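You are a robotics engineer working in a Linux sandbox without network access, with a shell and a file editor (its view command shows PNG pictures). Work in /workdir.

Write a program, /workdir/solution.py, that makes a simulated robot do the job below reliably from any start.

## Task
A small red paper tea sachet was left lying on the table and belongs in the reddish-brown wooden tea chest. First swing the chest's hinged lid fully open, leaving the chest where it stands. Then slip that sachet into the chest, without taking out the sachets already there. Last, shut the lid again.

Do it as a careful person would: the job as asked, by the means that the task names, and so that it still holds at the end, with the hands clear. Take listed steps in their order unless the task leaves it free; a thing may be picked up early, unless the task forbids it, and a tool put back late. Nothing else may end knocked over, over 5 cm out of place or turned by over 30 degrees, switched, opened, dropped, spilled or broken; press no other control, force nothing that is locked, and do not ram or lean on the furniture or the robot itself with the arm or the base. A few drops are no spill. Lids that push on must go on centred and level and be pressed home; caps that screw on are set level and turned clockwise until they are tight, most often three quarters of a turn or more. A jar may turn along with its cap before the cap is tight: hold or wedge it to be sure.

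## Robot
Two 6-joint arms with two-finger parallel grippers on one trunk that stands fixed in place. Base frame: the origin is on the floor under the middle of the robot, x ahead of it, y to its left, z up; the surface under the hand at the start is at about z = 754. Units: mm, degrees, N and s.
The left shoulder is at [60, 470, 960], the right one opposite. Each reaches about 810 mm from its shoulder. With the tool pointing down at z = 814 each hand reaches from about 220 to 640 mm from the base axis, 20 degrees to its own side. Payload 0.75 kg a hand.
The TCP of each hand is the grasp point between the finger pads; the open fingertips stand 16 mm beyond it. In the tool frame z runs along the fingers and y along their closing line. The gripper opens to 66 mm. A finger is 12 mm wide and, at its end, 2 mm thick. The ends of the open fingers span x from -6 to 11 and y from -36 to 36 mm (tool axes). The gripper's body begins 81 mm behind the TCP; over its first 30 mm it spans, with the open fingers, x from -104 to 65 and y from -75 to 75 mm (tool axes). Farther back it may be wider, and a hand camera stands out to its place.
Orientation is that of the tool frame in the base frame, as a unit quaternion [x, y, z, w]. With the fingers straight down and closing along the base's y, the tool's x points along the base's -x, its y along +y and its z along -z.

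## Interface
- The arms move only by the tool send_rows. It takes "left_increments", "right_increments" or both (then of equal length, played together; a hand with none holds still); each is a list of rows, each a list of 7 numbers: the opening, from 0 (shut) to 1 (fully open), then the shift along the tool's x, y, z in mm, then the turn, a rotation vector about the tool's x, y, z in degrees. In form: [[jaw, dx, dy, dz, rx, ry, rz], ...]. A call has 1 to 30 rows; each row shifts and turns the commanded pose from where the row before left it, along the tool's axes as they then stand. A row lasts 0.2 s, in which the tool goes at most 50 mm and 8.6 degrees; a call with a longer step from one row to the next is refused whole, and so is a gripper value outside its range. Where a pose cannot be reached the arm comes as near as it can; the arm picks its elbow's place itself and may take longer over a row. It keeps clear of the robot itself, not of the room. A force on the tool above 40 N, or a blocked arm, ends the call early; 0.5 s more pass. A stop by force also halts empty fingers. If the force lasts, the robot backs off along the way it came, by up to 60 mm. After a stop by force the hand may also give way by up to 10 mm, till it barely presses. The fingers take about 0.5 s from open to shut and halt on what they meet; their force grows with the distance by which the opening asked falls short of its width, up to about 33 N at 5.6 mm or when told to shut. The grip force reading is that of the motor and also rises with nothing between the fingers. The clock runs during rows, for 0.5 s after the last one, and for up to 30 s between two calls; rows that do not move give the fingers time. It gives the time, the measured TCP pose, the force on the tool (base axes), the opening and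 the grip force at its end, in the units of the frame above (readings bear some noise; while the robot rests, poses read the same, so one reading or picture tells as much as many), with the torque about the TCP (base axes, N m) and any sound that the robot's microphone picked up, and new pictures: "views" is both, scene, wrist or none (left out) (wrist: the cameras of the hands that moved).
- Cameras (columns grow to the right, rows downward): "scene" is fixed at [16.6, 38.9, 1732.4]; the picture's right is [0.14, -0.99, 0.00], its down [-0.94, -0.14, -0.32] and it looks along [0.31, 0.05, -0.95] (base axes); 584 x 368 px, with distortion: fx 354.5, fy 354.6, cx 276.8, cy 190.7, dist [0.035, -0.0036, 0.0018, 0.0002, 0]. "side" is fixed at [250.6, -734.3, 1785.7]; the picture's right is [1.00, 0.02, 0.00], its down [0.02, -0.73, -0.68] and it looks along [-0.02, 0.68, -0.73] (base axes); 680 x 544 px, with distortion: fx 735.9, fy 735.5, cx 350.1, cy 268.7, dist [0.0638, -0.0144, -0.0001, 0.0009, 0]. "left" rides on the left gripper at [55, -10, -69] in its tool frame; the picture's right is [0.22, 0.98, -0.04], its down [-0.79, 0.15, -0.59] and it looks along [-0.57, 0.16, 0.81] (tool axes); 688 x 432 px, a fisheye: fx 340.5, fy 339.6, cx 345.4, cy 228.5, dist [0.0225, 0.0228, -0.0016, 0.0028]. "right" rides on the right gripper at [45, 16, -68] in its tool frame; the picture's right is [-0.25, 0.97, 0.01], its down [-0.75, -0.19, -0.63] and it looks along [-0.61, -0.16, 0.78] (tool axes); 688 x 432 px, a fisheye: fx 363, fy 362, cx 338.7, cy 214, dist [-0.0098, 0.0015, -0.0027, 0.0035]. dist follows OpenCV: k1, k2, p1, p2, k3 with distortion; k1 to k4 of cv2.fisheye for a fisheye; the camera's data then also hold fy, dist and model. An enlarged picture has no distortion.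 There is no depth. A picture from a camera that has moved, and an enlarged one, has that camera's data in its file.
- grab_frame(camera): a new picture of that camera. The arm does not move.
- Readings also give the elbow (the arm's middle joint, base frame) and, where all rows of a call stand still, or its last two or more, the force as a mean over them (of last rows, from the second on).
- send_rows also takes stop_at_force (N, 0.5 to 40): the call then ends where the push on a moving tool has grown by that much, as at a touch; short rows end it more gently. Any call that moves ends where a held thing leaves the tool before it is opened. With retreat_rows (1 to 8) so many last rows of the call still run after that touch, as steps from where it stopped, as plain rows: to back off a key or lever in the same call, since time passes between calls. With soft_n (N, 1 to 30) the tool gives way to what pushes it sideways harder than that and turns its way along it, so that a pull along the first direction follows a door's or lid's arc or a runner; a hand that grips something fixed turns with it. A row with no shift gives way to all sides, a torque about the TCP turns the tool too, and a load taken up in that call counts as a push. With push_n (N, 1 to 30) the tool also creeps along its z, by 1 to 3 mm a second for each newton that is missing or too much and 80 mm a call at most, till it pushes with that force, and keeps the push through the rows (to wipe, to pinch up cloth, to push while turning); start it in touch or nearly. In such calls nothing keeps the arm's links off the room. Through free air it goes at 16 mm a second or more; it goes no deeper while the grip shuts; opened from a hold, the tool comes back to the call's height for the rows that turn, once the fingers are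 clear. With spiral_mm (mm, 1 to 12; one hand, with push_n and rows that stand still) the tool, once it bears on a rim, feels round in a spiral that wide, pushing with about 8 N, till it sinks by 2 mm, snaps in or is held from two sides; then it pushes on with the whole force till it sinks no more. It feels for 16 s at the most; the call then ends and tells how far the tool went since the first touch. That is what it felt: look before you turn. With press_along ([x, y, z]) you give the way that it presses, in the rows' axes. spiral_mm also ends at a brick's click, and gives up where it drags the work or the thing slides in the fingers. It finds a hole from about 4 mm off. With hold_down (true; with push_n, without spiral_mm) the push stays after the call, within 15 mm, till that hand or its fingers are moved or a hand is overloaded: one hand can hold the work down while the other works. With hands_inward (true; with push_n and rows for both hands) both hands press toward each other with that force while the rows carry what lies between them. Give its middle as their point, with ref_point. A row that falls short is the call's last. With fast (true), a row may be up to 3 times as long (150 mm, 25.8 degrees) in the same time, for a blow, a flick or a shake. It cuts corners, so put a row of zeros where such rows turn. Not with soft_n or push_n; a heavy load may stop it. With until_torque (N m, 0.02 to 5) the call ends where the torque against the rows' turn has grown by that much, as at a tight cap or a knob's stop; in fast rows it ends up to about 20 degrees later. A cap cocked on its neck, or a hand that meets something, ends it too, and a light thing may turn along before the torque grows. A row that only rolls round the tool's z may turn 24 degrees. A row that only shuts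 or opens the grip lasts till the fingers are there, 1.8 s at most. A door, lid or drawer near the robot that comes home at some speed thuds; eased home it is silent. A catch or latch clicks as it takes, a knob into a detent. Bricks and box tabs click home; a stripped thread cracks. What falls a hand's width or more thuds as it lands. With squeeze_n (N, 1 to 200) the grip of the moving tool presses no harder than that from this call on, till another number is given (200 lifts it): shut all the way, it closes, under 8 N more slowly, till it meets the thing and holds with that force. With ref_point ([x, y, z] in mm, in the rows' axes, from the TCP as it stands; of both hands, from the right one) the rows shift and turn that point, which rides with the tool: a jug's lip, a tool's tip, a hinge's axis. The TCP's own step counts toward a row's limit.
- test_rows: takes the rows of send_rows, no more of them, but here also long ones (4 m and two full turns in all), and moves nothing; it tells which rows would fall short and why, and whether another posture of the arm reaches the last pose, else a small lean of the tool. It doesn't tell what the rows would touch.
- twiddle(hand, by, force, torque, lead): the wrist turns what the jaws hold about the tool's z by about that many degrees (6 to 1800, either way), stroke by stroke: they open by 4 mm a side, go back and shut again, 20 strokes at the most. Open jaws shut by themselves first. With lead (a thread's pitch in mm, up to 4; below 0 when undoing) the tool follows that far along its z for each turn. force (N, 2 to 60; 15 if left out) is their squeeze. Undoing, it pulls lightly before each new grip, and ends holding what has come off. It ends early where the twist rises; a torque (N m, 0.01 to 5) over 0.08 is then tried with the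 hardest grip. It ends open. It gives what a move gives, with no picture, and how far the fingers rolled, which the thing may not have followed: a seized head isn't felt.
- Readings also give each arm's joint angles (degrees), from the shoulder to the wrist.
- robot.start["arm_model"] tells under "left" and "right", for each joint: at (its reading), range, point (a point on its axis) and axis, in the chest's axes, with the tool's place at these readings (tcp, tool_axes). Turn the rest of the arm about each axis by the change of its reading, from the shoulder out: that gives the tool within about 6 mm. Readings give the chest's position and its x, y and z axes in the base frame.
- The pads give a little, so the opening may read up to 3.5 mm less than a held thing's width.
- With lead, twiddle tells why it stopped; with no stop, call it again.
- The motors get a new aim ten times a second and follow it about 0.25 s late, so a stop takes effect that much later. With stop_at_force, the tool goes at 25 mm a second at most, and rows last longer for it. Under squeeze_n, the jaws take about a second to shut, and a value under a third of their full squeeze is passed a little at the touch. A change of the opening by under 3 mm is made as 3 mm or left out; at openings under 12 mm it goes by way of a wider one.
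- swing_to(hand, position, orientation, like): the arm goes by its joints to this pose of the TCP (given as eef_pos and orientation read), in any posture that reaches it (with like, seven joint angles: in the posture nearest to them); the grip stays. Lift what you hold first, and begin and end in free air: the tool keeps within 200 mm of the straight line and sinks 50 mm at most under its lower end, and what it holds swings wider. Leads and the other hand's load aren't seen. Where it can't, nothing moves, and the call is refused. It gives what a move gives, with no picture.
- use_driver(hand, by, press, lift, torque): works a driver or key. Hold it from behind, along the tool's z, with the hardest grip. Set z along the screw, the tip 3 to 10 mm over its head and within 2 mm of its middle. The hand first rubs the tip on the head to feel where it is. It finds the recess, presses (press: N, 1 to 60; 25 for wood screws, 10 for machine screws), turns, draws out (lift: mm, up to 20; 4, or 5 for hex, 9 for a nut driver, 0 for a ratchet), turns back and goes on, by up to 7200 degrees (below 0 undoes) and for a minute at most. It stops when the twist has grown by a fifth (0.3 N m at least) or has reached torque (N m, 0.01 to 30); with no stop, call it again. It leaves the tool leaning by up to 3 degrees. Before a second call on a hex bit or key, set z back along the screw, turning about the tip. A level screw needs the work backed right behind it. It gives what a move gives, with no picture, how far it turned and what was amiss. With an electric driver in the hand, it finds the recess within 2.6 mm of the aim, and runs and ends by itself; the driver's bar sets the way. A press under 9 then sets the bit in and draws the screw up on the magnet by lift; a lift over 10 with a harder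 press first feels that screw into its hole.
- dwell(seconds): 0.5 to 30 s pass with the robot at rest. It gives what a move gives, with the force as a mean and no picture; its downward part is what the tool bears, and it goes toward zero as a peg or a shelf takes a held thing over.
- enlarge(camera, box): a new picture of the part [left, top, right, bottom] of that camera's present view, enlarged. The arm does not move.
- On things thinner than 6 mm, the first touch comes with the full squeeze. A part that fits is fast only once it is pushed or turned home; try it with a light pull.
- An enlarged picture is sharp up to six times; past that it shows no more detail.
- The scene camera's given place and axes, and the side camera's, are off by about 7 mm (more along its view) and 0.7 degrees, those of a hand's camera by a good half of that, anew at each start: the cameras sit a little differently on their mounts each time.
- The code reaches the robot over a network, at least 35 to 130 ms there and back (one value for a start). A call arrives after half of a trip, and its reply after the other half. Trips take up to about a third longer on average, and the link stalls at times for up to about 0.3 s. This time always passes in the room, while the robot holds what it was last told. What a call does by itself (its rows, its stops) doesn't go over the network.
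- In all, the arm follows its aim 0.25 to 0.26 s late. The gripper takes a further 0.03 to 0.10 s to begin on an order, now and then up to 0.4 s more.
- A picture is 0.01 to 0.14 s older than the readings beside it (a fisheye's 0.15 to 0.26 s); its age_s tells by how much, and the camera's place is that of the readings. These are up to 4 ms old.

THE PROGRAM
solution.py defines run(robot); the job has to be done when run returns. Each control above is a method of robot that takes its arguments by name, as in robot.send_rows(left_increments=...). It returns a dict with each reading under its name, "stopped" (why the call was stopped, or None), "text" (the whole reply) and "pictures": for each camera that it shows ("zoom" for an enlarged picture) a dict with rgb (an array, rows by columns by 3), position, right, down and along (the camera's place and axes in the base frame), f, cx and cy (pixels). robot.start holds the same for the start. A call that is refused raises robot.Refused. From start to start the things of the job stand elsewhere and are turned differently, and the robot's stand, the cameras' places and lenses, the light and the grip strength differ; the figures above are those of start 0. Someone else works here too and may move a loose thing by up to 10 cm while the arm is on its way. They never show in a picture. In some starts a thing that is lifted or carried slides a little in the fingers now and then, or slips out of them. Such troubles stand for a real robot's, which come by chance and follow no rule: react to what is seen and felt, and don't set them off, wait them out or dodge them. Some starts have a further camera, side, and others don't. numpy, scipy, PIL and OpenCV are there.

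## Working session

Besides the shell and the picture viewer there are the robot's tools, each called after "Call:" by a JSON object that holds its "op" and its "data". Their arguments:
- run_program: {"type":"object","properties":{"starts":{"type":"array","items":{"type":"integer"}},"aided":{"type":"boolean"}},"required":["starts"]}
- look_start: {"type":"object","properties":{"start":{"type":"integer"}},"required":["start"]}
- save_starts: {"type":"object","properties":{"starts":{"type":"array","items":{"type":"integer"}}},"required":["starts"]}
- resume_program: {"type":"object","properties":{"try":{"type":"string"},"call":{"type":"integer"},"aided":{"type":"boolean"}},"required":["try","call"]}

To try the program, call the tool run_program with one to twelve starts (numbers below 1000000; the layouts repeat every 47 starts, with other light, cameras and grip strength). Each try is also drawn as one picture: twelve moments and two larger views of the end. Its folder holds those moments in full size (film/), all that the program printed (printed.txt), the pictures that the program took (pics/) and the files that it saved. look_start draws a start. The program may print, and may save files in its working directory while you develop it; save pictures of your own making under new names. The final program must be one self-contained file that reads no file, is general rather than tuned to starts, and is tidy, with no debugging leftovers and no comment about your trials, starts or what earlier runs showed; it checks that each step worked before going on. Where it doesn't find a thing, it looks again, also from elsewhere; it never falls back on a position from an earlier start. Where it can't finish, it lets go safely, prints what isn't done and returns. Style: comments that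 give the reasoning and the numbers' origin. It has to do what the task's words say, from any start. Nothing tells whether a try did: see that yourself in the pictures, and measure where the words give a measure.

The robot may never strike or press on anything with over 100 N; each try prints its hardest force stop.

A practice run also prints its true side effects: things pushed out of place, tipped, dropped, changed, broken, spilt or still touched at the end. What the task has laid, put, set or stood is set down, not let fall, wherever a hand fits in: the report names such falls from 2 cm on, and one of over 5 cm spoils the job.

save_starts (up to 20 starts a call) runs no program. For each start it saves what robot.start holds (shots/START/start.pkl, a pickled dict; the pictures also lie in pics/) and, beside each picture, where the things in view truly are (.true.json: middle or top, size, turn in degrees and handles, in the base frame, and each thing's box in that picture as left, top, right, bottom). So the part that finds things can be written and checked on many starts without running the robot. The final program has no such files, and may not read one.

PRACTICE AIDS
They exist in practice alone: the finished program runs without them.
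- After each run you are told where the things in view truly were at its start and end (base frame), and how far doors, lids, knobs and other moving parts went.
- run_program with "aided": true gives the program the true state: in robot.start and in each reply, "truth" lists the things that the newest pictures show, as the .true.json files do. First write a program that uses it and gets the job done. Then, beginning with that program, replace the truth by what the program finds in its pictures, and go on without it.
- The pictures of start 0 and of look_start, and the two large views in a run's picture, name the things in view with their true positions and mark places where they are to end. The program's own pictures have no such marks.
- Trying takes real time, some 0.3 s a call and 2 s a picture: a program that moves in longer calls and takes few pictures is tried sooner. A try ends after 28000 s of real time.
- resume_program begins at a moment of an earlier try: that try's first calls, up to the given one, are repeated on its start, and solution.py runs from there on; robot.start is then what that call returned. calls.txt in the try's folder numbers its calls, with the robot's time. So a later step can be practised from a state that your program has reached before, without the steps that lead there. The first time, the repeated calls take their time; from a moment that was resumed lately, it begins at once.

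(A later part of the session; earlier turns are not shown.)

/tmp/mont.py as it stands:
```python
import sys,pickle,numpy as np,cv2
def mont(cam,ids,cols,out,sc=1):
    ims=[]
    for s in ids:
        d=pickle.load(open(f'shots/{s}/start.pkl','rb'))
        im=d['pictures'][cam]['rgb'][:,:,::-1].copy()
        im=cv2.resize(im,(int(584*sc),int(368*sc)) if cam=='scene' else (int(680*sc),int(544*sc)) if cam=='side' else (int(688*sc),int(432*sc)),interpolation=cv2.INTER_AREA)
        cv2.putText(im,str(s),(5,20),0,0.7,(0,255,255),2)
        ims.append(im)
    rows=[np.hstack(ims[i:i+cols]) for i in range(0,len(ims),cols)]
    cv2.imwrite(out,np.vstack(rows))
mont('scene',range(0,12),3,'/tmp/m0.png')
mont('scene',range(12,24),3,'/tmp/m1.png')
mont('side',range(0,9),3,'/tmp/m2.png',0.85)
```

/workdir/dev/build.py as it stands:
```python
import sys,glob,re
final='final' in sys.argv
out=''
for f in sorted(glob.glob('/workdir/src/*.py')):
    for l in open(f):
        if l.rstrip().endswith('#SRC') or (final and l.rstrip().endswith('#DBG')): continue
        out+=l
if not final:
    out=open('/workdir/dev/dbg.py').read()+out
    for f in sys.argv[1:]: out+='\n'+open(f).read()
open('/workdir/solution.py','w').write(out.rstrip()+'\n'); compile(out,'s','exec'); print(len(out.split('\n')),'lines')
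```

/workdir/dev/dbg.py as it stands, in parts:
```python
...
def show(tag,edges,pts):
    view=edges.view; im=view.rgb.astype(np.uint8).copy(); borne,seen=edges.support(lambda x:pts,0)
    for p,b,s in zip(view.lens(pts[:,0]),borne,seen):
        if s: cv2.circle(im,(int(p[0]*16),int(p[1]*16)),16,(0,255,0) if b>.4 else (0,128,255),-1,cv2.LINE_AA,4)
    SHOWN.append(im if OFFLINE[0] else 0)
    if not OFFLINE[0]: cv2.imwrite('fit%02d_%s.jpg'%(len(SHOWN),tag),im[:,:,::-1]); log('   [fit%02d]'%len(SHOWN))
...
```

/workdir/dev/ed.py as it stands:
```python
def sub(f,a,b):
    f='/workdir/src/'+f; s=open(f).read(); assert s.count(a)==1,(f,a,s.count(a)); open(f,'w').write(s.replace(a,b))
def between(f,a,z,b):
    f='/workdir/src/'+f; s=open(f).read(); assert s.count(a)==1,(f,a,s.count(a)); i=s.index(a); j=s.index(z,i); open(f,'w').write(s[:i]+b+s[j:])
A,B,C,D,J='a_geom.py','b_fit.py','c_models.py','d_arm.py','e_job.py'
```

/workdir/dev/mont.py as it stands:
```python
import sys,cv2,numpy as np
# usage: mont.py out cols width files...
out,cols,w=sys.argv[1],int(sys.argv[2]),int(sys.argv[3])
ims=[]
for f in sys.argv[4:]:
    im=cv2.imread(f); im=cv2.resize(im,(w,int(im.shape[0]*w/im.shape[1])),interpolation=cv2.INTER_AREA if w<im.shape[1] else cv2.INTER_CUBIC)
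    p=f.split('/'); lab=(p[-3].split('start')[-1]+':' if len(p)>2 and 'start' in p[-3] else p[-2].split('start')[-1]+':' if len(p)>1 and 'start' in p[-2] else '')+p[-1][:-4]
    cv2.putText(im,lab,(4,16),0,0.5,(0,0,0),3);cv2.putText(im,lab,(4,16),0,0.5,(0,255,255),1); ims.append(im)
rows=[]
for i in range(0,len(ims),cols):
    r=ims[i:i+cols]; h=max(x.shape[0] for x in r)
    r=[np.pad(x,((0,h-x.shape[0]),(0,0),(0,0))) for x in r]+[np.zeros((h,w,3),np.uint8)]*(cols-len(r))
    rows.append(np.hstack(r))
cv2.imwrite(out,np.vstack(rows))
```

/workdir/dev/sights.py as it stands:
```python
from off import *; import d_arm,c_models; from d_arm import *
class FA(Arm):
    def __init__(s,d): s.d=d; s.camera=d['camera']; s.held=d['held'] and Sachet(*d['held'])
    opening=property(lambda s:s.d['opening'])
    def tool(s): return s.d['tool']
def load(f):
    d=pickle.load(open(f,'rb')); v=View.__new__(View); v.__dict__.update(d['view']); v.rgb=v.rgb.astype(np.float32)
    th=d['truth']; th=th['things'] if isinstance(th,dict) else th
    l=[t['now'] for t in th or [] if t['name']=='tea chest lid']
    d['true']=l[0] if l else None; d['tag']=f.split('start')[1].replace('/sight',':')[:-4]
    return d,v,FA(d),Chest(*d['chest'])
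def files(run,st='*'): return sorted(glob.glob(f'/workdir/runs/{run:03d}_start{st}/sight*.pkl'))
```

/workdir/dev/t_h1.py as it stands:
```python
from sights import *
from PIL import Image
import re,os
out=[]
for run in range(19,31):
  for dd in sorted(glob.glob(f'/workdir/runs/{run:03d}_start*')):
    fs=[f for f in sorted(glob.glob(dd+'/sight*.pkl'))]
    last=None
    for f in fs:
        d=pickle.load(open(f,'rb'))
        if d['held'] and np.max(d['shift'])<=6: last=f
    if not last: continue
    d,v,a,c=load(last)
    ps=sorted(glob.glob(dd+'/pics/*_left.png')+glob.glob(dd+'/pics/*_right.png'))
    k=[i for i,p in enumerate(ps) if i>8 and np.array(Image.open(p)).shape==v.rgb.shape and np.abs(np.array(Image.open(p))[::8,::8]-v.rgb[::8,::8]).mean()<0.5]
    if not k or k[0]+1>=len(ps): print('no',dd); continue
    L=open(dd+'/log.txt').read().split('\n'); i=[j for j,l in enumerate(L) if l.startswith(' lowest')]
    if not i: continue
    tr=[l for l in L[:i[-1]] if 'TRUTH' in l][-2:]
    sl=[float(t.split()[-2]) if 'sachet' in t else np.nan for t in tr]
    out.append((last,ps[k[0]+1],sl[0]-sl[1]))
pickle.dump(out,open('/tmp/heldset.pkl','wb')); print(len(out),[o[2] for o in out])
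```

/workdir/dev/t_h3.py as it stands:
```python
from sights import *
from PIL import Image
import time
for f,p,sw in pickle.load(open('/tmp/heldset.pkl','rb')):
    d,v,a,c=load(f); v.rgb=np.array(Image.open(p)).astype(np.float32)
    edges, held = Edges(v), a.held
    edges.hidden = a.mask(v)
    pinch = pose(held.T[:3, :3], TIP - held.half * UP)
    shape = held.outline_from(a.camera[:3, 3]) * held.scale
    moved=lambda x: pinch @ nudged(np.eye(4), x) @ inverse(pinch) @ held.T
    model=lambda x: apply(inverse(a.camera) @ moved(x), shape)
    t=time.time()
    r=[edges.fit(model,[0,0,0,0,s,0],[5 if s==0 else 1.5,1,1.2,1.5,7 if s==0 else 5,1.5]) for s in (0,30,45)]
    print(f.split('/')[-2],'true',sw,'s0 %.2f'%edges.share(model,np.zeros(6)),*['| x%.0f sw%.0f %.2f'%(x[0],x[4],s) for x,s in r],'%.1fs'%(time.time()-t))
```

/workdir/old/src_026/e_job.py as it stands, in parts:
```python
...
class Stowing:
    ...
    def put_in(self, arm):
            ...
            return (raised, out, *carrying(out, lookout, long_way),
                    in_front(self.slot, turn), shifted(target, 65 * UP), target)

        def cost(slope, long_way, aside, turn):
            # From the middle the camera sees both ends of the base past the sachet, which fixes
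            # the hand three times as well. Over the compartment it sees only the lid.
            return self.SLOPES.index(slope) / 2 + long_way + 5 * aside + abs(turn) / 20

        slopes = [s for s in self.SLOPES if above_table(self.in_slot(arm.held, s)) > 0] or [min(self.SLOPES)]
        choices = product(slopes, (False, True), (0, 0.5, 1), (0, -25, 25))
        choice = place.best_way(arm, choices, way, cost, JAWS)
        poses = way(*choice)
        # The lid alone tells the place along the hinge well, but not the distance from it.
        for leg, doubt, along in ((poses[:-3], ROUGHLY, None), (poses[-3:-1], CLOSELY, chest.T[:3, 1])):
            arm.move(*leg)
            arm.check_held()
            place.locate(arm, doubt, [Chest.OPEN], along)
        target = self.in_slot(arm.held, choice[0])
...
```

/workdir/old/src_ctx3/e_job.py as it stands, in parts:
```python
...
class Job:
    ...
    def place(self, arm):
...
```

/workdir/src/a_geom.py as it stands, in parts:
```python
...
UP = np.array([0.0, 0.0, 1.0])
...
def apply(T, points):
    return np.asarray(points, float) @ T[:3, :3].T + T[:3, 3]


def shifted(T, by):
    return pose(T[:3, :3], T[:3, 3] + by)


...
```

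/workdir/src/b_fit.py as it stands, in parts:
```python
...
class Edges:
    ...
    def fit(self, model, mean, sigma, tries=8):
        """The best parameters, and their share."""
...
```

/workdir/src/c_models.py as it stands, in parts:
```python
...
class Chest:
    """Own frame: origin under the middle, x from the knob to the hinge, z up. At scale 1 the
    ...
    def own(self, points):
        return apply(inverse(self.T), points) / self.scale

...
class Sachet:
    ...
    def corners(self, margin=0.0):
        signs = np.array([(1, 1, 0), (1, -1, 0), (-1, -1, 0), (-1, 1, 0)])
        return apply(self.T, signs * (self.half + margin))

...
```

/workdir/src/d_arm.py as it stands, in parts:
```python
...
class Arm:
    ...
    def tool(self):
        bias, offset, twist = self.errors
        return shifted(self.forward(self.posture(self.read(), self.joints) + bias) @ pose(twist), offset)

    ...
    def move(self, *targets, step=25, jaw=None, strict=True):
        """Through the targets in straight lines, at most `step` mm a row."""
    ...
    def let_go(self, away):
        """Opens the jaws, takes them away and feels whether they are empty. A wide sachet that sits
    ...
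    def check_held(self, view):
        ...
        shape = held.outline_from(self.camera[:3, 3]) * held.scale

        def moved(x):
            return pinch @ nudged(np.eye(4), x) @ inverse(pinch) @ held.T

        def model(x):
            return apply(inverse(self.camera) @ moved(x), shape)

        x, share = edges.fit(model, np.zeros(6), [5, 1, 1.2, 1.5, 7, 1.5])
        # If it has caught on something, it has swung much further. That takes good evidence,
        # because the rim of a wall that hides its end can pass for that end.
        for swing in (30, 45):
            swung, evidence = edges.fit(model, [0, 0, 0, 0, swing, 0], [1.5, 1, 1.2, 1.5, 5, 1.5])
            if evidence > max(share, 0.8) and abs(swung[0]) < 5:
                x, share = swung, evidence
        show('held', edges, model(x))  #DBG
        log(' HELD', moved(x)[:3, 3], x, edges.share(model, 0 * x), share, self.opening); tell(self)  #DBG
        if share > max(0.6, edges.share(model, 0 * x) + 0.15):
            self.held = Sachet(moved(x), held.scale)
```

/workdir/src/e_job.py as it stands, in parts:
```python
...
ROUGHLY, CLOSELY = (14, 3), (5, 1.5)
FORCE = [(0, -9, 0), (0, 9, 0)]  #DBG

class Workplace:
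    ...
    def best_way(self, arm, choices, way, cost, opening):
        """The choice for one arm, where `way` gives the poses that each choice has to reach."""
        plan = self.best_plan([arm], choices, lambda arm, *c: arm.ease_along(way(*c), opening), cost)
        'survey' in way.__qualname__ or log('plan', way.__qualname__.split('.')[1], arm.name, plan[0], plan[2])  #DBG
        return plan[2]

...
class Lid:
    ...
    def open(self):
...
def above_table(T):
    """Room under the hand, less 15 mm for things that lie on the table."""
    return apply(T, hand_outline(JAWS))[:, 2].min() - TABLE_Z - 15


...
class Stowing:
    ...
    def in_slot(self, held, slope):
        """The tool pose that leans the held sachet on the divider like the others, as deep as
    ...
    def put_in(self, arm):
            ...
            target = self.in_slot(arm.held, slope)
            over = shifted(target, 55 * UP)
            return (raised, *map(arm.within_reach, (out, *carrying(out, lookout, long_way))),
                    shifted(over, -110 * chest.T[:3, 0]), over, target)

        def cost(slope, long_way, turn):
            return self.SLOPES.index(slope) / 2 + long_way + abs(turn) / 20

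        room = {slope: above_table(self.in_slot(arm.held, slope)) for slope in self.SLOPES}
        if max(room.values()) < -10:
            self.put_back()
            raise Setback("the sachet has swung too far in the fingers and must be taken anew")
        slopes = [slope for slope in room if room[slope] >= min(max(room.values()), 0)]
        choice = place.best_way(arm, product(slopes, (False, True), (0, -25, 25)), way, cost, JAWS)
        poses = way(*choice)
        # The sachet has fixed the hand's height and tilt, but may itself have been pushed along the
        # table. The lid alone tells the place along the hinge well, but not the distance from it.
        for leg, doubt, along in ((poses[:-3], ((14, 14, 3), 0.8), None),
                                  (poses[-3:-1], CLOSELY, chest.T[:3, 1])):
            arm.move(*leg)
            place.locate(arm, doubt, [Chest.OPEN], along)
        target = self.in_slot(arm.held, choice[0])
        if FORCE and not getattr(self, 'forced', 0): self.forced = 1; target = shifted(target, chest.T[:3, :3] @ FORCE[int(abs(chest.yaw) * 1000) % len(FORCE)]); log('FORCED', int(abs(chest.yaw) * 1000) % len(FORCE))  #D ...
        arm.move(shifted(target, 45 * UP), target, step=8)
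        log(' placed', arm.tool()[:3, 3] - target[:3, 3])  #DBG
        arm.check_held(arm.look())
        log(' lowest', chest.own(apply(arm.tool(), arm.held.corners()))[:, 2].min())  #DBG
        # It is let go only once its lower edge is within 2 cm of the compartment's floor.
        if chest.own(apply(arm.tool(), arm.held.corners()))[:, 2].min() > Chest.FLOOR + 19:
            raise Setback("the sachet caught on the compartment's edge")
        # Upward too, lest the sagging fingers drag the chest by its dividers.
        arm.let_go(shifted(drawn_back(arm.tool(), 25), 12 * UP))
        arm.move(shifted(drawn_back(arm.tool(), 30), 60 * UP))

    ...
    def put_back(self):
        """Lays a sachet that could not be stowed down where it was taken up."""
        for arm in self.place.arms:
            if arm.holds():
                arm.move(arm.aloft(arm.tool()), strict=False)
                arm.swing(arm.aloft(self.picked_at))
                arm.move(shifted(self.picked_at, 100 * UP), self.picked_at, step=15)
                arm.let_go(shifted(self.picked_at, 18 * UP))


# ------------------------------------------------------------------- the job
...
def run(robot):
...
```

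```bash
cd /workdir && for s in 8 13 20 34 44 55; do echo "== $s"; awk '/plan put_in/{f=1} /plan hold_chest/{f=0} f' runs/031_start$s/log.txt | grep -E "plan put_in|HELD|FORCED|lowest|SETBACK|stowed|TRUTH" | sed -e 's/TRUTH chest moved.*lid/T/' -e 's/  */ /g' | cut -c1-110 | head -19; done
```

```text
== 8
plan put_in left 24.07 (58, False, 0)
 HELD [16.4 0.2 15.6] [ 0.3 0.1 0.3 -0.1 0.9 0. ] 0.73 0.83 55.4
 T 92.0 sachet [343.0, 331.0, 856.0] -90.0 25 58.0
 HELD [17.2 0.1 15.8] [-0.5 0.2 0.5 0.4 -1. 0.3] 0.73 0.86 55.4
 T 92.0
FORCED 1
 HELD [12.3 0.7 10.2] [ 3.3 0. -1.6 0.4 31.7 -1.8] 0.27 0.96 55.2
 T 92.0 sachet [449.0, 229.0, 797.0] -93.0 26 58.0
 lowest 37.11
SETBACK the sachet caught on the compartment's edge
plan put_in left 0.82 (44, False, 0)
 HELD [11.9 0.7 10.4] [ 0.4 0.1 -0. -0.1 -0.5 0. ] 0.88 0.95 55.2
 T 92.0 sachet [343.0, 327.0, 870.0] -93.0 2 58.0
 HELD [11.5 0.7 10.9] [ 1. 0.2 -0.3 0.7 -0.1 0.5] 0.67 0.96 55.2
 T 92.0 sachet [448.0, 220.0, 839.0] -90.0 43 58.0
 HELD [ 5.8 0.8 14.5] [ 6.7 0. -1.3 -2.6 4.2 -0.8] 0.59 0.7 55.2
 T 92.0 sachet [454.0, 215.0, 800.0] -92.0 45 58.0
 lowest 35.13
SETBACK the sachet caught on the compartment's edge
== 13
plan put_in right 21.34 (58, False, 25)
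 HELD [13.8 -0.5 16.9] [ 0.2 -0. 0.1 -0.3 -1.7 -0.2] 0.64 0.8 57.5
 T 92.0 sachet [387.0, 1.0, 872.0] -78.0 27 60.0
 HELD [14.4 -0.4 17. ] [-0.7 0. 0.1 -1. -1.3 -0.5] 0.67 0.85 57.5
 T 92.0
FORCED 0
 HELD [ 5.6 0.1 16.1] [ 8.9 0.7 -0.4 0.4 2.6 0.8] 0.05 0.29 57.5
 T 92.0 sachet [465.0, -113.0, 798.0] -102.0 6 60.0
 lowest 10.83
 T 92.0 sachet [465.0, -113.0, 793.0] -102.0 3 60.0
 stowed [26. 0. 0. 0. 2. 0. 0. 0.]
 T 92.0 sachet [465.0, -113.0, 793.0] -102.0 3 60.0
 T 92.0 sachet [465.0, -113.0, 793.0] -102.0 3 60.0
== 20
plan put_in left 17.77 (58, False, 0)
 HELD [ 5.2 0.4 15.3] [-0.9 -0. 0.5 -0. -1.8 0.1] 0.7 0.82 57.0
 T 92.0 sachet [346.0, 135.0, 879.0] -89.0 26 59.0
 HELD [ 6. 0.3 15. ] [-1.6 -0.1 0.9 -0.9 -2.3 -0.3] 0.65 0.8 57.0
 T 92.0
FORCED 1
 HELD [ 4.9 0.2 13.7] [ 1.2 -0.1 -0. -2.8 26.1 0.5] 0.07 0.88 57.2
 T 92.0 sachet [459.0, 34.0, 812.0] -90.0 32 59.0
 lowest 42.29
SETBACK the sachet caught on the compartment's edge
plan put_in left 12.13 (44, False, 0)
SETBACK stopped in row 7 (left hand): the held thing left the tool; the commanded pose is now the measured one
 T 92.0 sachet [336.0, 16.0, 753.0] -71.0 180 59.0
 stowed [0. 0. 0. 0. 0. 0. 0. 0.]
 HELD [15.6 0.3 16. ] [-1.1 0.5 -1.6 -1.2 -2.6 1.3] 0.2 0.92 56.6
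 T 92.0 sachet [338.0, 3.0, 770.0] -69.0 180 59.0
plan put_in left 12.96 (51, False, 0)
 HELD [15.4 0.3 16. ] [ 0.1 -0.2 0.3 -0.3 -1.4 -0.9] 0.58 0.75 56.6
 T 92.0 sachet [335.0, 135.0, 875.0] 93.0 154 59.0
== 34
plan put_in left 25.31 (58, False, 0)
 HELD [ 7.6 0.7 15.8] [ 0. -0.1 0. 0.6 -0.7 -0.2] 0.82 0.86 58.3
 T 92.0 sachet [320.0, 296.0, 883.0] -82.0 25 61.0
 HELD [ 7.2 0.7 15.9] [ 0.4 -0.1 -0.2 0.2 -0. -0.3] 0.73 0.86 58.3
 T 92.0
FORCED 1
 HELD [ 7.1 0.9 13.2] [ 0.9 0.1 -0. -3.6 33.4 0.4] 0.12 0.85 58.4
 T 92.0 sachet [447.0, 204.0, 813.0] -86.0 27 61.0
 lowest 43.23
SETBACK the sachet caught on the compartment's edge
plan put_in left 11.58 (44, False, 0)
 HELD [ 5.8 0.8 13.6] [ 1.3 -0.1 0.5 -0.8 -2.4 -0.6] 0.63 0.86 58.5
 T 92.0 sachet [320.0, 296.0, 887.0] -83.0 8 61.0
 HELD [ 3. 0.7 15.7] [ 3.5 0.1 -0.5 -0.1 1.7 0.1] 0.83 0.91 58.5
 T 92.0 sachet [447.0, 199.0, 853.0] -83.0 45 61.0
 HELD [ 5.2 1.2 13. ] [ -0.2 0.3 1.6 0.7 -22. -0.7] 0.06 0.46 58.3
 T 92.0 sachet [449.0, 201.0, 801.0] -82.0 43 61.0
 lowest 26.18
SETBACK the sachet caught on the compartment's edge
== 44
plan put_in left 3.86 (58, False, 0)
 HELD [15.3 0.9 17.4] [ 1.1 0.1 -1.4 -0.5 -2.8 0.7] 0.49 0.85 54.8
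 T 92.0 sachet [342.0, 205.0, 872.0] 96.0 30 58.0
 HELD [17.6 0.7 17.6] [-2.6 -0.2 1. -0.1 -4.7 0.2] 0.39 0.84 54.8
 T 92.0
FORCED 1
 HELD [14. 0.6 9.6] [ 2.3 -0.2 -2.3 -1.8 39.9 0.4] 0.26 0.92 54.8
 T 92.0 sachet [460.0, 116.0, 807.0] 97.0 18 58.0
 lowest 43.27
SETBACK the sachet caught on the compartment's edge
plan put_in left 17.44 (44, False, 0)
 HELD [14.3 0.8 10. ] [-0.1 0.3 -0.5 0.3 -0.3 0.3] 0.55 0.91 54.8
 T 92.0 sachet [339.0, 202.0, 879.0] 97.0 6 58.0
 HELD [11.7 0.9 12.1] [ 3.4 0.3 -0.8 0.6 1.6 0.7] 0.87 0.92 54.8
 T 92.0 sachet [461.0, 110.0, 847.0] 98.0 43 58.0
 HELD [ 6.6 0.9 11. ] [ 7.4 0.4 0.7 -0.1 10.7 1. ] 0.48 0.79 55.1
 T 92.0 sachet [465.0, 105.0, 811.0] 97.0 44 58.0
 lowest 46.9
SETBACK the sachet caught on the compartment's edge
== 55
plan put_in left 24.65 (51, False, 0)
 HELD [13. 0.3 14.5] [0.2 0.1 0.5 0.5 0.9 0.3] 0.72 0.85 55.5
 T 92.0 sachet [346.0, 323.0, 862.0] -91.0 25 58.0
 HELD [12.8 0.2 14.6] [ 0.4 -0. 0.3 0.9 1.4 0.2] 0.69 0.93 55.5
 T 92.0 sachet [455.0, 218.0, 838.0] -90.0 50 58.0
FORCED 0
 HELD [8. 0.6 9.4] [ 3.2 0.3 -0.6 -0.8 37.8 -0.1] 0.16 0.92 55.5
 T 92.0 sachet [454.0, 205.0, 795.0] -91.0 14 58.0
 lowest 45.09
SETBACK the sachet caught on the compartment's edge
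SETBACK the sachet has swung too far in the fingers and must be taken anew
 T 92.0 sachet [346.0, 138.0, 744.0] -59.0 0 58.0
 stowed [0. 0. 0. 0. 0. 0. 0. 0.]
 HELD [14.6 0.6 15. ] [-0.1 0.3 -0.6 -1. -1.9 -1.7] 0.64 0.96 55.5
 T 92.0 sachet [357.0, 125.0, 761.0] -61.0 0 58.0
plan put_in left 13.11 (58, False, 0)
 HELD [14.9 0.5 15.3] [-0.3 0. 0.3 0.5 -2.8 1. ] 0.5 0.83 55.5
 T 92.0 sachet [347.0, 328.0, 861.0] -92.0 28 58.0
 HELD [16.5 0.4 14.6] [-1.6 -0.3 1.1 -0.6 -1.5 -0.6] 0.6 0.83 55.5
```

```bash
cd /workdir/dev && sed -e 's/range(19,31)/range(19,32)/' -e "s/np.max(d\['shift'\])<=6: last=f/np.max(d['shift'])<=6 and not (run==31 and last): last=f/" -i t_h1.py && python3 t_h1.py >/dev/null && sed -e 's/for s in (0,30,45)/for s in (0,30,42,54)/' t_h3.py > t_h4.py && python3 t_h4.py | awk '{ if ($13>0.75 || $17>0.65 || $21>0.6 || $1 ~ /^031/) print }'; python3 - <<'E'
import pickle,subprocess
S=pickle.load(open('/tmp/heldset.pkl','rb'))
fs=[p for f,p,s in S if '/031' in f]
subprocess.run(['python3','mont.py','/tmp/m.jpg','3','450',*fs])
E
```

```text
019_start0 true nan s0 0.68 | x0 sw-1 0.89 | x3 sw24 0.68 | x3 sw28 0.68 | x2 sw54 0.47 0.3s
020_start12 true nan s0 0.39 | x4 sw8 0.49 | x2 sw21 0.33 | x-1 sw55 0.33 | x-7 sw66 0.91 0.2s
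021_start16 true nan s0 0.47 | x2 sw7 0.51 | x-0 sw23 0.35 | x2 sw52 0.61 | x2 sw52 0.61 0.2s
021_start54 true nan s0 0.36 | x3 sw9 0.41 | x2 sw26 0.30 | x3 sw47 0.45 | x4 sw49 0.61 0.3s
021_start6 true nan s0 0.07 | x3 sw14 0.82 | x3 sw14 0.82 | x3 sw14 0.82 | x-2 sw49 0.24 0.2s
022_start29 true nan s0 0.13 | x-3 sw-1 0.58 | x-2 sw32 0.51 | x-2 sw33 0.50 | x3 sw44 0.65 0.2s
022_start40 true nan s0 0.48 | x2 sw3 0.85 | x0 sw27 0.66 | x1 sw23 0.66 | x-1 sw41 0.48 0.2s
022_start9 true nan s0 0.36 | x2 sw3 0.41 | x4 sw17 0.41 | x3 sw51 0.50 | x-3 sw58 0.63 0.2s
023_start30 true 10.0 s0 0.27 | x-12 sw-11 0.58 | x-0 sw34 0.52 | x3 sw43 0.80 | x-0 sw53 0.51 0.2s
024_start49 true nan s0 0.66 | x1 sw1 0.76 | x1 sw31 0.52 | x3 sw39 0.66 | x-2 sw48 0.58 0.2s
024_start75 true nan s0 0.29 | x2 sw20 0.85 | x3 sw21 0.84 | x-0 sw41 0.58 | x-4 sw52 0.58 0.3s
025_start84 true nan s0 0.32 | x2 sw7 0.44 | x2 sw27 0.36 | x-1 sw35 0.31 | x-7 sw65 0.90 0.2s
027_start12 true nan s0 0.04 | x1 sw23 0.50 | x6 sw26 0.67 | x6 sw26 0.67 | x-2 sw53 0.20 0.3s
030_start8 true 34.0 s0 0.11 | x-5 sw11 0.63 | x1 sw36 0.91 | x1 sw36 0.90 | x4 sw37 0.93 0.2s
031_start13 true nan s0 0.05 | x9 sw3 0.29 | x-1 sw40 0.58 | x1 sw43 0.58 | x5 sw51 0.80 0.2s
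031_start20 true -2.0 s0 0.07 | x3 sw27 0.91 | x1 sw26 0.88 | x3 sw29 0.82 | x1 sw34 0.66 0.2s
031_start34 true -1.0 s0 0.12 | x-6 sw15 0.57 | x2 sw31 0.81 | x1 sw33 0.85 | x2 sw37 0.73 0.2s
031_start44 true -1.0 s0 0.26 | x-5 sw16 0.65 | x2 sw40 0.92 | x1 sw39 0.91 | x2 sw40 0.92 0.2s
031_start55 true nan s0 0.16 | x-3 sw23 0.58 | x3 sw38 0.92 | x3 sw38 0.92 | x3 sw38 0.91 0.2s
031_start8 true -3.0 s0 0.27 | x-1 sw20 0.72 | x2 sw30 0.91 | x3 sw32 0.96 | x4 sw32 0.95 0.3s
```

View /tmp/m.jpg

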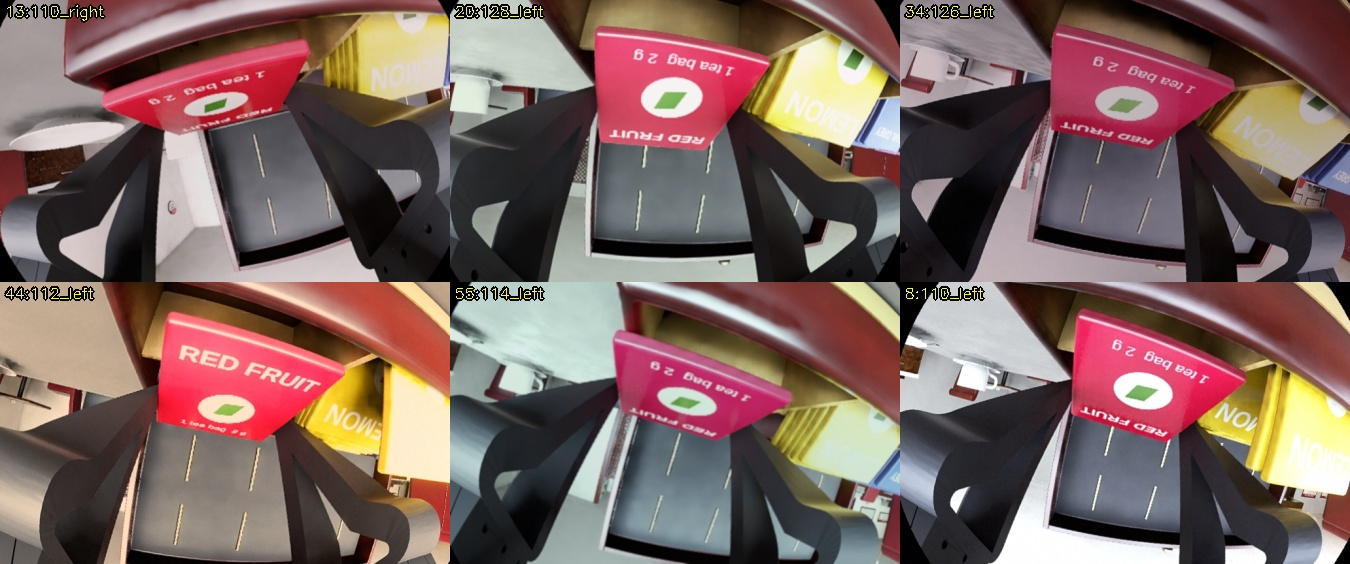

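```bash
cd /workdir/dev && cat > /tmp/e3.py <<'E'
import sys; sys.path.insert(0,'/workdir/dev')
from ed import *
between(D,"        # If it has caught on something","        show('held'",'''        # If it has caught on something, it has swung much further. That takes good evidence and no
        # outward slide, because the rim of a wall that hides its end can pass for that end.
        for swing in (30, 42, 54):
            swung, evidence = edges.fit(model, [2, 0, 0, 0, swing, 0], [1.5, 1, 1.2, 1.5, 5, 1.5])
            if evidence > max(share, 0.77) and swung[0] > -3:
                x, share = swung, evidence
''')
between(J,"        room = {slope: above_table","        choice = place.best_way(arm, product(slopes",'''        slopes = [s for s in self.SLOPES if above_table(self.in_slot(arm.held, s)) > 0] or [min(self.SLOPES)]
''')
sub(J,'''        # It is let go only once its lower edge is within 2 cm of the compartment's floor.
        if chest.own(apply(arm.tool(), arm.held.corners()))[:, 2].min() > Chest.FLOOR + 19:
''','''        # It is let go only once its lower edge is within 2 cm of the compartment's floor. Otherwise
        # it has swung in the fingers and can be stood upright only after being taken up anew.
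        if chest.own(apply(arm.tool(), arm.held.corners()))[:, 2].min() > Chest.FLOOR + 19:
            arm.move(*poses[-2:-4:-1])
            self.put_back()
''')
sub(J,'''                arm.let_go(shifted(self.picked_at, 18 * UP))
''','''                arm.let_go(shifted(self.picked_at, 18 * UP))
                self.picked_at = None
''')
E
python3 /tmp/e3.py; cd ..; python3 dev/build.py; cd dev; sed -e 's/\[0,0,0,0,s,0\]/[2*(s>0),0,0,0,s,0]/' t_h4.py > t_h5.py && python3 t_h5.py | awk '{ if ($13>0.72 || $17>0.7 || $21>0.7 || $1 ~ /^031/) print }'
```

```text
1567 lines
019_start11 true nan s0 0.76 | x4 sw5 0.89 | x4 sw5 0.89 | x0 sw23 0.52 | x2 sw40 0.25 0.3s
020_start12 true nan s0 0.39 | x4 sw8 0.49 | x2 sw21 0.34 | x6 sw44 0.46 | x-7 sw66 0.91 0.2s
021_start6 true nan s0 0.07 | x3 sw14 0.82 | x3 sw14 0.82 | x3 sw14 0.82 | x-0 sw52 0.19 0.2s
022_start35 true nan s0 0.30 | x2 sw2 0.71 | x1 sw19 0.70 | x2 sw14 0.76 | x-3 sw37 0.52 0.2s
022_start44 true nan s0 0.40 | x4 sw6 0.69 | x7 sw31 0.73 | x3 sw39 0.46 | x1 sw47 0.45 0.3s
023_start30 true 10.0 s0 0.27 | x-12 sw-11 0.58 | x0 sw34 0.50 | x4 sw43 0.81 | x4 sw43 0.81 0.2s
024_start62 true nan s0 0.59 | x6 sw8 0.87 | x4 sw7 0.86 | x2 sw38 0.46 | x-2 sw48 0.45 0.2s
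024_start75 true nan s0 0.29 | x2 sw20 0.85 | x3 sw21 0.84 | x3 sw21 0.92 | x-0 sw40 0.53 0.3s
025_start81 true nan s0 0.71 | x2 sw3 0.89 | x2 sw4 0.90 | x0 sw23 0.58 | x2 sw44 0.29 0.2s
030_start106 true nan s0 0.79 | x-0 sw-1 0.82 | x0 sw-1 0.83 | x4 sw27 0.38 | x2 sw39 0.27 0.3s
030_start17 true nan s0 0.49 | x2 sw3 0.74 | x5 sw21 0.69 | x6 sw27 0.76 | x-1 sw42 0.44 0.2s
030_start2 true nan s0 0.56 | x2 sw3 0.87 | x4 sw8 0.84 | x2 sw37 0.53 | x2 sw38 0.52 0.3s
030_start8 true 34.0 s0 0.11 | x-5 sw11 0.63 | x1 sw36 0.91 | x1 sw36 0.91 | x4 sw37 0.93 0.2s
031_start13 true nan s0 0.05 | x9 sw3 0.29 | x-1 sw40 0.57 | x5 sw51 0.80 | x5 sw51 0.80 0.2s
031_start20 true -2.0 s0 0.07 | x3 sw27 0.91 | x3 sw27 0.91 | x3 sw29 0.76 | x3 sw29 0.84 0.2s
031_start34 true -1.0 s0 0.12 | x-6 sw15 0.57 | x2 sw31 0.81 | x2 sw31 0.81 | x3 sw37 0.79 0.3s
031_start44 true -1.0 s0 0.26 | x-5 sw16 0.65 | x1 sw39 0.91 | x1 sw39 0.91 | x2 sw40 0.92 0.2s
031_start55 true nan s0 0.16 | x-3 sw23 0.58 | x0 sw36 0.85 | x4 sw38 0.81 | x4 sw38 0.81 0.2s
031_start8 true -3.0 s0 0.27 | x-1 sw20 0.72 | x3 sw32 0.96 | x3 sw32 0.96 | x4 sw32 0.95 0.2s
```

```bash
cd /workdir/dev && cat > /tmp/e4.py <<'E'
import sys; sys.path.insert(0,'/workdir/dev')
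from ed import *
sub(D,'''        x, share = edges.fit(model, np.zeros(6), [5, 1, 1.2, 1.5, 7, 1.5])
''','''        unmoved = edges.share(model, np.zeros(6))
        x, share = edges.fit(model, np.zeros(6), [5, 1, 1.2, 1.5, 7, 1.5])
''')
sub(D,"max(share, 0.77)","max(share, 0.72, unmoved + 0.5)")
sub(D,"if share > max(0.6, edges.share(model, 0 * x) + 0.15):","if share > max(0.6, unmoved + 0.15):")
sub(J,"FORCE = [(0, -9, 0), (0, 9, 0)]","FORCE = [(0, -9, 0), (0, 7, 0)]")
E
python3 /tmp/e4.py; cd ..; python3 dev/build.py
```

```text
1568 lines
```

Call:
{"op": "run_program", "data": {"starts": [8,13,20,34,44,60,66], "aided": true}}

```text
start 8: the program ran to its end; ended at 237 s after 212 calls; force stops 0; side effects: none; picture: runs/032_start8/film.png
truly, at the start (base frame, mm): tea chest lid middle [489.0, 326.0, 826.0], turned to 12.4 degrees (shut 0.0, open 92.0); tea sachet middle [353.0, 129.0, 744.0], turned -61.0 degrees; tea sachet middle [435.0, 431.0, 776.0], turned -91.0 degrees; tea sachet middle [434.0, 361.0, 776.0], turned -91.0 degrees; tea sachet middle [432.0, 293.0, 776.0], turned -91.0 degrees; fork middle [420.0, -226.0, 748.0], turned -98.0 degrees; napkin middle [304.0, -236.0, 742.0], its own corners [[348.0, -140.0, 742.0], [348.0, -141.0, 743.0], [348.0, -329.0, 743.0], [350.0, -329.0, 742.0]], 52% lying open; tea chest middle [482.0, 326.0, 763.0], turned -91.0 degrees; bread plate middle [584.0, -180.0, 752.0], turned 76.0 degrees
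truly, at the end (base frame, mm): tea chest lid middle [477.0, 325.0, 810.0], turned to -0.0 degrees (shut 0.0, open 92.0); tea sachet middle [434.0, 217.0, 768.0], turned -92.0 degrees; napkin middle [304.0, -236.0, 742.0], its own corners [[348.0, -140.0, 742.0], [348.0, -141.0, 743.0], [348.0, -329.0, 743.0], [350.0, -329.0, 742.0]], 52% lying open; tea chest middle [477.0, 325.0, 763.0], turned -92.0 degrees; fork middle [420.0, -226.0, 748.0], turned -98.0 degrees
truly, parts that move: tea chest lid turns from 0 (shut) to 92 (open) degrees: 12.4 at the start, -0 to 92 on the way, -0 at the end
Setback while trying to put the sachet into the chest: the sachet caught on the compartment's edge
Done: the sachet is in the chest and the lid is shut.

start 13: the program ran to its end; ended at 191 s after 169 calls; force stops 0; side effects: none; picture: runs/032_start13/film.png
truly, at the start (base frame, mm): tea chest lid middle [523.0, -3.0, 827.0], turned to 6.2 degrees (shut 0.0, open 92.0); tea sachet middle [352.0, -177.0, 750.0], turned -106.0 degrees; tea sachet middle [479.0, 44.0, 783.0], turned -103.0 degrees; tea sachet middle [462.0, -25.0, 783.0], turned -103.0 degrees; tea sachet middle [496.0, 115.0, 783.0], turned -103.0 degrees; tea chest middle [520.0, -3.0, 770.0], turned -103.0 degrees; napkin middle [255.0, -394.0, 748.0], its own corners [[306.0, -300.0, 748.0], [305.0, -301.0, 749.0], [294.0, -489.0, 749.0], [296.0, -489.0, 748.0]], 52% lying open; fork middle [413.0, -425.0, 754.0], turned -47.0 degrees
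truly, at the end (base frame, mm): tea chest lid middle [521.0, 0.0, 819.0], turned to -0.0 degrees (shut 0.0, open 92.0); tea sachet middle [457.0, -93.0, 775.0], turned -104.0 degrees; napkin middle [255.0, -394.0, 748.0], its own corners [[306.0, -300.0, 748.0], [305.0, -301.0, 749.0], [294.0, -489.0, 749.0], [296.0, -489.0, 748.0]], 52% lying open; fork middle [413.0, -425.0, 754.0], turned -47.0 degrees; bread plate middle [543.0, -340.0, 758.0], turned 112.0 degrees
truly, parts that move: tea chest lid turns from 0 (shut) to 92 (open) degrees: 6.2 at the start, -0 to 92 on the way, -0 at the end
Done: the sachet is in the chest and the lid is shut.

start 20: the program ran to its end; ended at 273 s after 224 calls; force stops 0; side effects: none; picture: runs/032_start20/film.png
truly, at the start (base frame, mm): tea chest lid middle [466.0, 135.0, 821.0], turned to -0.0 degrees (shut 0.0, open 92.0); tea sachet middle [301.0, 66.0, 753.0], turned -58.0 degrees; tea chest middle [466.0, 135.0, 773.0], turned -88.0 degrees; fork middle [379.0, -328.0, 757.0], turned -107.0 degrees
truly, at the end (base frame, mm): tea chest lid middle [468.0, 134.0, 821.0], turned to -0.0 degrees (shut 0.0, open 92.0); tea sachet middle [431.0, 27.0, 778.0], turned 91.0 degrees; napkin middle [207.0, -357.0, 751.0], its own corners [[265.0, -268.0, 751.0], [264.0, -269.0, 752.0], [238.0, -456.0, 752.0], [240.0, -456.0, 751.0]], 52% lying open; fork middle [379.0, -328.0, 757.0], turned -107.0 degrees; bread plate middle [492.0, -422.0, 761.0], turned 102.0 degrees
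truly, parts that move: tea chest lid turns from 0 (shut) to 92 (open) degrees: -0 at the start, -0 to 92 on the way, -0 at the end
Setback while trying to put the sachet into the chest: the sachet is no longer where it was
Setback while trying to put the sachet into the chest: stopped in row 7 (left hand): the held thing left the tool; the commanded pose is now the measured one
Done: the sachet is in the chest and the lid is shut.

start 34: the program ran to its end; ended at 257 s after 212 calls; force stops 0; side effects: none; picture: runs/032_start34/film.png
truly, at the start (base frame, mm): tea chest lid middle [452.0, 316.0, 824.0], turned to -0.0 degrees (shut 0.0, open 92.0); tea sachet middle [296.0, 181.0, 754.0], turned -34.0 degrees; napkin middle [308.0, -241.0, 753.0], its own corners [[344.0, -141.0, 752.0], [344.0, -142.0, 754.0], [361.0, -330.0, 753.0], [363.0, -329.0, 752.0]], 52% lying open; fork middle [439.0, -169.0, 758.0], turned -90.0 degrees; bread plate middle [602.0, -180.0, 762.0], turned 69.0 degrees
truly, at the end (base frame, mm): tea chest lid middle [450.0, 313.0, 824.0], turned to -0.0 degrees (shut 0.0, open 92.0); tea sachet middle [425.0, 199.0, 780.0], turned -82.0 degrees; tea chest middle [450.0, 313.0, 775.0], turned -82.0 degrees; napkin middle [308.0, -241.0, 753.0], its own corners [[344.0, -141.0, 752.0], [344.0, -142.0, 754.0], [361.0, -330.0, 753.0], [363.0, -329.0, 752.0]], 52% lying open; fork middle [439.0, -169.0, 758.0], turned -90.0 degrees
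truly, parts that move: tea chest lid turns from 0 (shut) to 92 (open) degrees: -0 at the start, -0 to 92 on the way, -0 at the end
Setback while trying to put the sachet into the chest: the sachet caught on the compartment's edge
Done: the sachet is in the chest and the lid is shut.

start 44: the program ran to its end; ended at 203 s after 168 calls; force stops 0; side effects: none; picture: runs/032_start44/film.png
truly, at the start (base frame, mm): tea chest lid middle [467.0, 215.0, 823.0], turned to -0.0 degrees (shut 0.0, open 92.0); tea sachet middle [298.0, -23.0, 756.0], turned 23.0 degrees; tea chest middle [467.0, 215.0, 776.0], turned -83.0 degrees; napkin middle [259.0, -297.0, 755.0], its own corners [[306.0, -202.0, 754.0], [305.0, -202.0, 756.0], [302.0, -391.0, 755.0], [305.0, -391.0, 754.0]], 52% lying open; fork middle [415.0, -279.0, 760.0], turned -124.0 degrees
truly, at the end (base frame, mm): tea chest lid middle [471.0, 218.0, 823.0], turned to -0.0 degrees (shut 0.0, open 92.0); tea sachet middle [444.0, 112.0, 780.0], turned 96.0 degrees; napkin middle [259.0, -297.0, 755.0], its own corners [[306.0, -202.0, 754.0], [305.0, -202.0, 756.0], [302.0, -391.0, 755.0], [305.0, -391.0, 754.0]], 52% lying open; fork middle [415.0, -279.0, 760.0], turned -124.0 degrees; bread plate middle [518.0, -345.0, 764.0], turned 89.0 degrees; tea chest middle [471.0, 218.0, 776.0], turned -84.0 degrees
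truly, parts that move: tea chest lid turns from 0 (shut) to 92 (open) degrees: -0 at the start, -0 to 92 on the way, -0 at the end
Done: the sachet is in the chest and the lid is shut.

start 60: the program ran to its end; ended at 378 s after 329 calls; force stops 0; side effects: none; picture: runs/032_start60/film.png
truly, at the start (base frame, mm): tea chest lid middle [523.0, -3.0, 827.0], turned to 6.2 degrees (shut 0.0, open 92.0); tea sachet middle [352.0, -177.0, 750.0], turned -106.0 degrees; tea sachet middle [479.0, 44.0, 783.0], turned -103.0 degrees; tea sachet middle [496.0, 115.0, 783.0], turned -103.0 degrees; tea sachet middle [462.0, -25.0, 783.0], turned -103.0 degrees; napkin middle [256.0, -394.0, 748.0], its own corners [[306.0, -300.0, 748.0], [305.0, -301.0, 749.0], [294.0, -489.0, 749.0], [297.0, -489.0, 748.0]], 52% lying open; tea chest middle [520.0, -2.0, 770.0], turned -103.0 degrees; fork middle [414.0, -425.0, 754.0], turned -47.0 degrees; bread plate middle [544.0, -339.0, 758.0], turned 112.0 degrees
truly, at the end (base frame, mm): tea chest lid middle [545.0, -24.0, 819.0], turned to -0.0 degrees (shut 0.0, open 92.0); tea sachet middle [465.0, -112.0, 774.0], turned 68.0 degrees; napkin middle [256.0, -394.0, 748.0], its own corners [[306.0, -300.0, 748.0], [305.0, -301.0, 749.0], [294.0, -489.0, 749.0], [297.0, -489.0, 748.0]], 52% lying open; fork middle [414.0, -425.0, 754.0], turned -47.0 degrees; bread plate middle [544.0, -339.0, 758.0], turned 112.0 degrees
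truly, parts that move: tea chest lid turns from 0 (shut) to 92 (open) degrees: 6.2 at the start, -0 to 92 on the way, -0 at the end
Setback while trying to put the sachet into the chest: the sachet caught on the compartment's edge
Setback while trying to shut the lid: the fingers missed the knob
Setback while trying to shut the lid: the fingers missed the knob
Setback while trying to shut the lid: the helper's fingers did not come to rest on the rim
Done: the sachet is in the chest and the lid is shut.

start 66: the program ran to its end; ended at 191 s after 169 calls; force stops 0; side effects: none; picture: runs/032_start66/film.png
truly, at the start (base frame, mm): tea chest lid middle [562.0, 80.0, 826.0], turned to -0.0 degrees (shut 0.0, open 92.0); tea sachet middle [438.0, -73.0, 753.0], turned 89.0 degrees; tea chest middle [562.0, 80.0, 774.0], turned -79.0 degrees; napkin middle [307.0, -289.0, 751.0], its own corners [[357.0, -195.0, 751.0], [356.0, -196.0, 752.0], [347.0, -385.0, 752.0], [349.0, -384.0, 751.0]], 52% lying open
truly, at the end (base frame, mm): tea chest lid middle [563.0, 78.0, 826.0], turned to -0.0 degrees (shut 0.0, open 92.0); tea sachet middle [553.0, -49.0, 779.0], turned -75.0 degrees; napkin middle [307.0, -289.0, 751.0], its own corners [[357.0, -195.0, 751.0], [356.0, -196.0, 752.0], [347.0, -385.0, 752.0], [349.0, -384.0, 751.0]], 52% lying open; fork middle [432.0, -316.0, 757.0], turned -52.0 degrees
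truly, parts that move: tea chest lid turns from 0 (shut) to 92 (open) degrees: -0 at the start, -0 to 91 on the way, -0 at the end
Done: the sachet is in the chest and the lid is shut.
```

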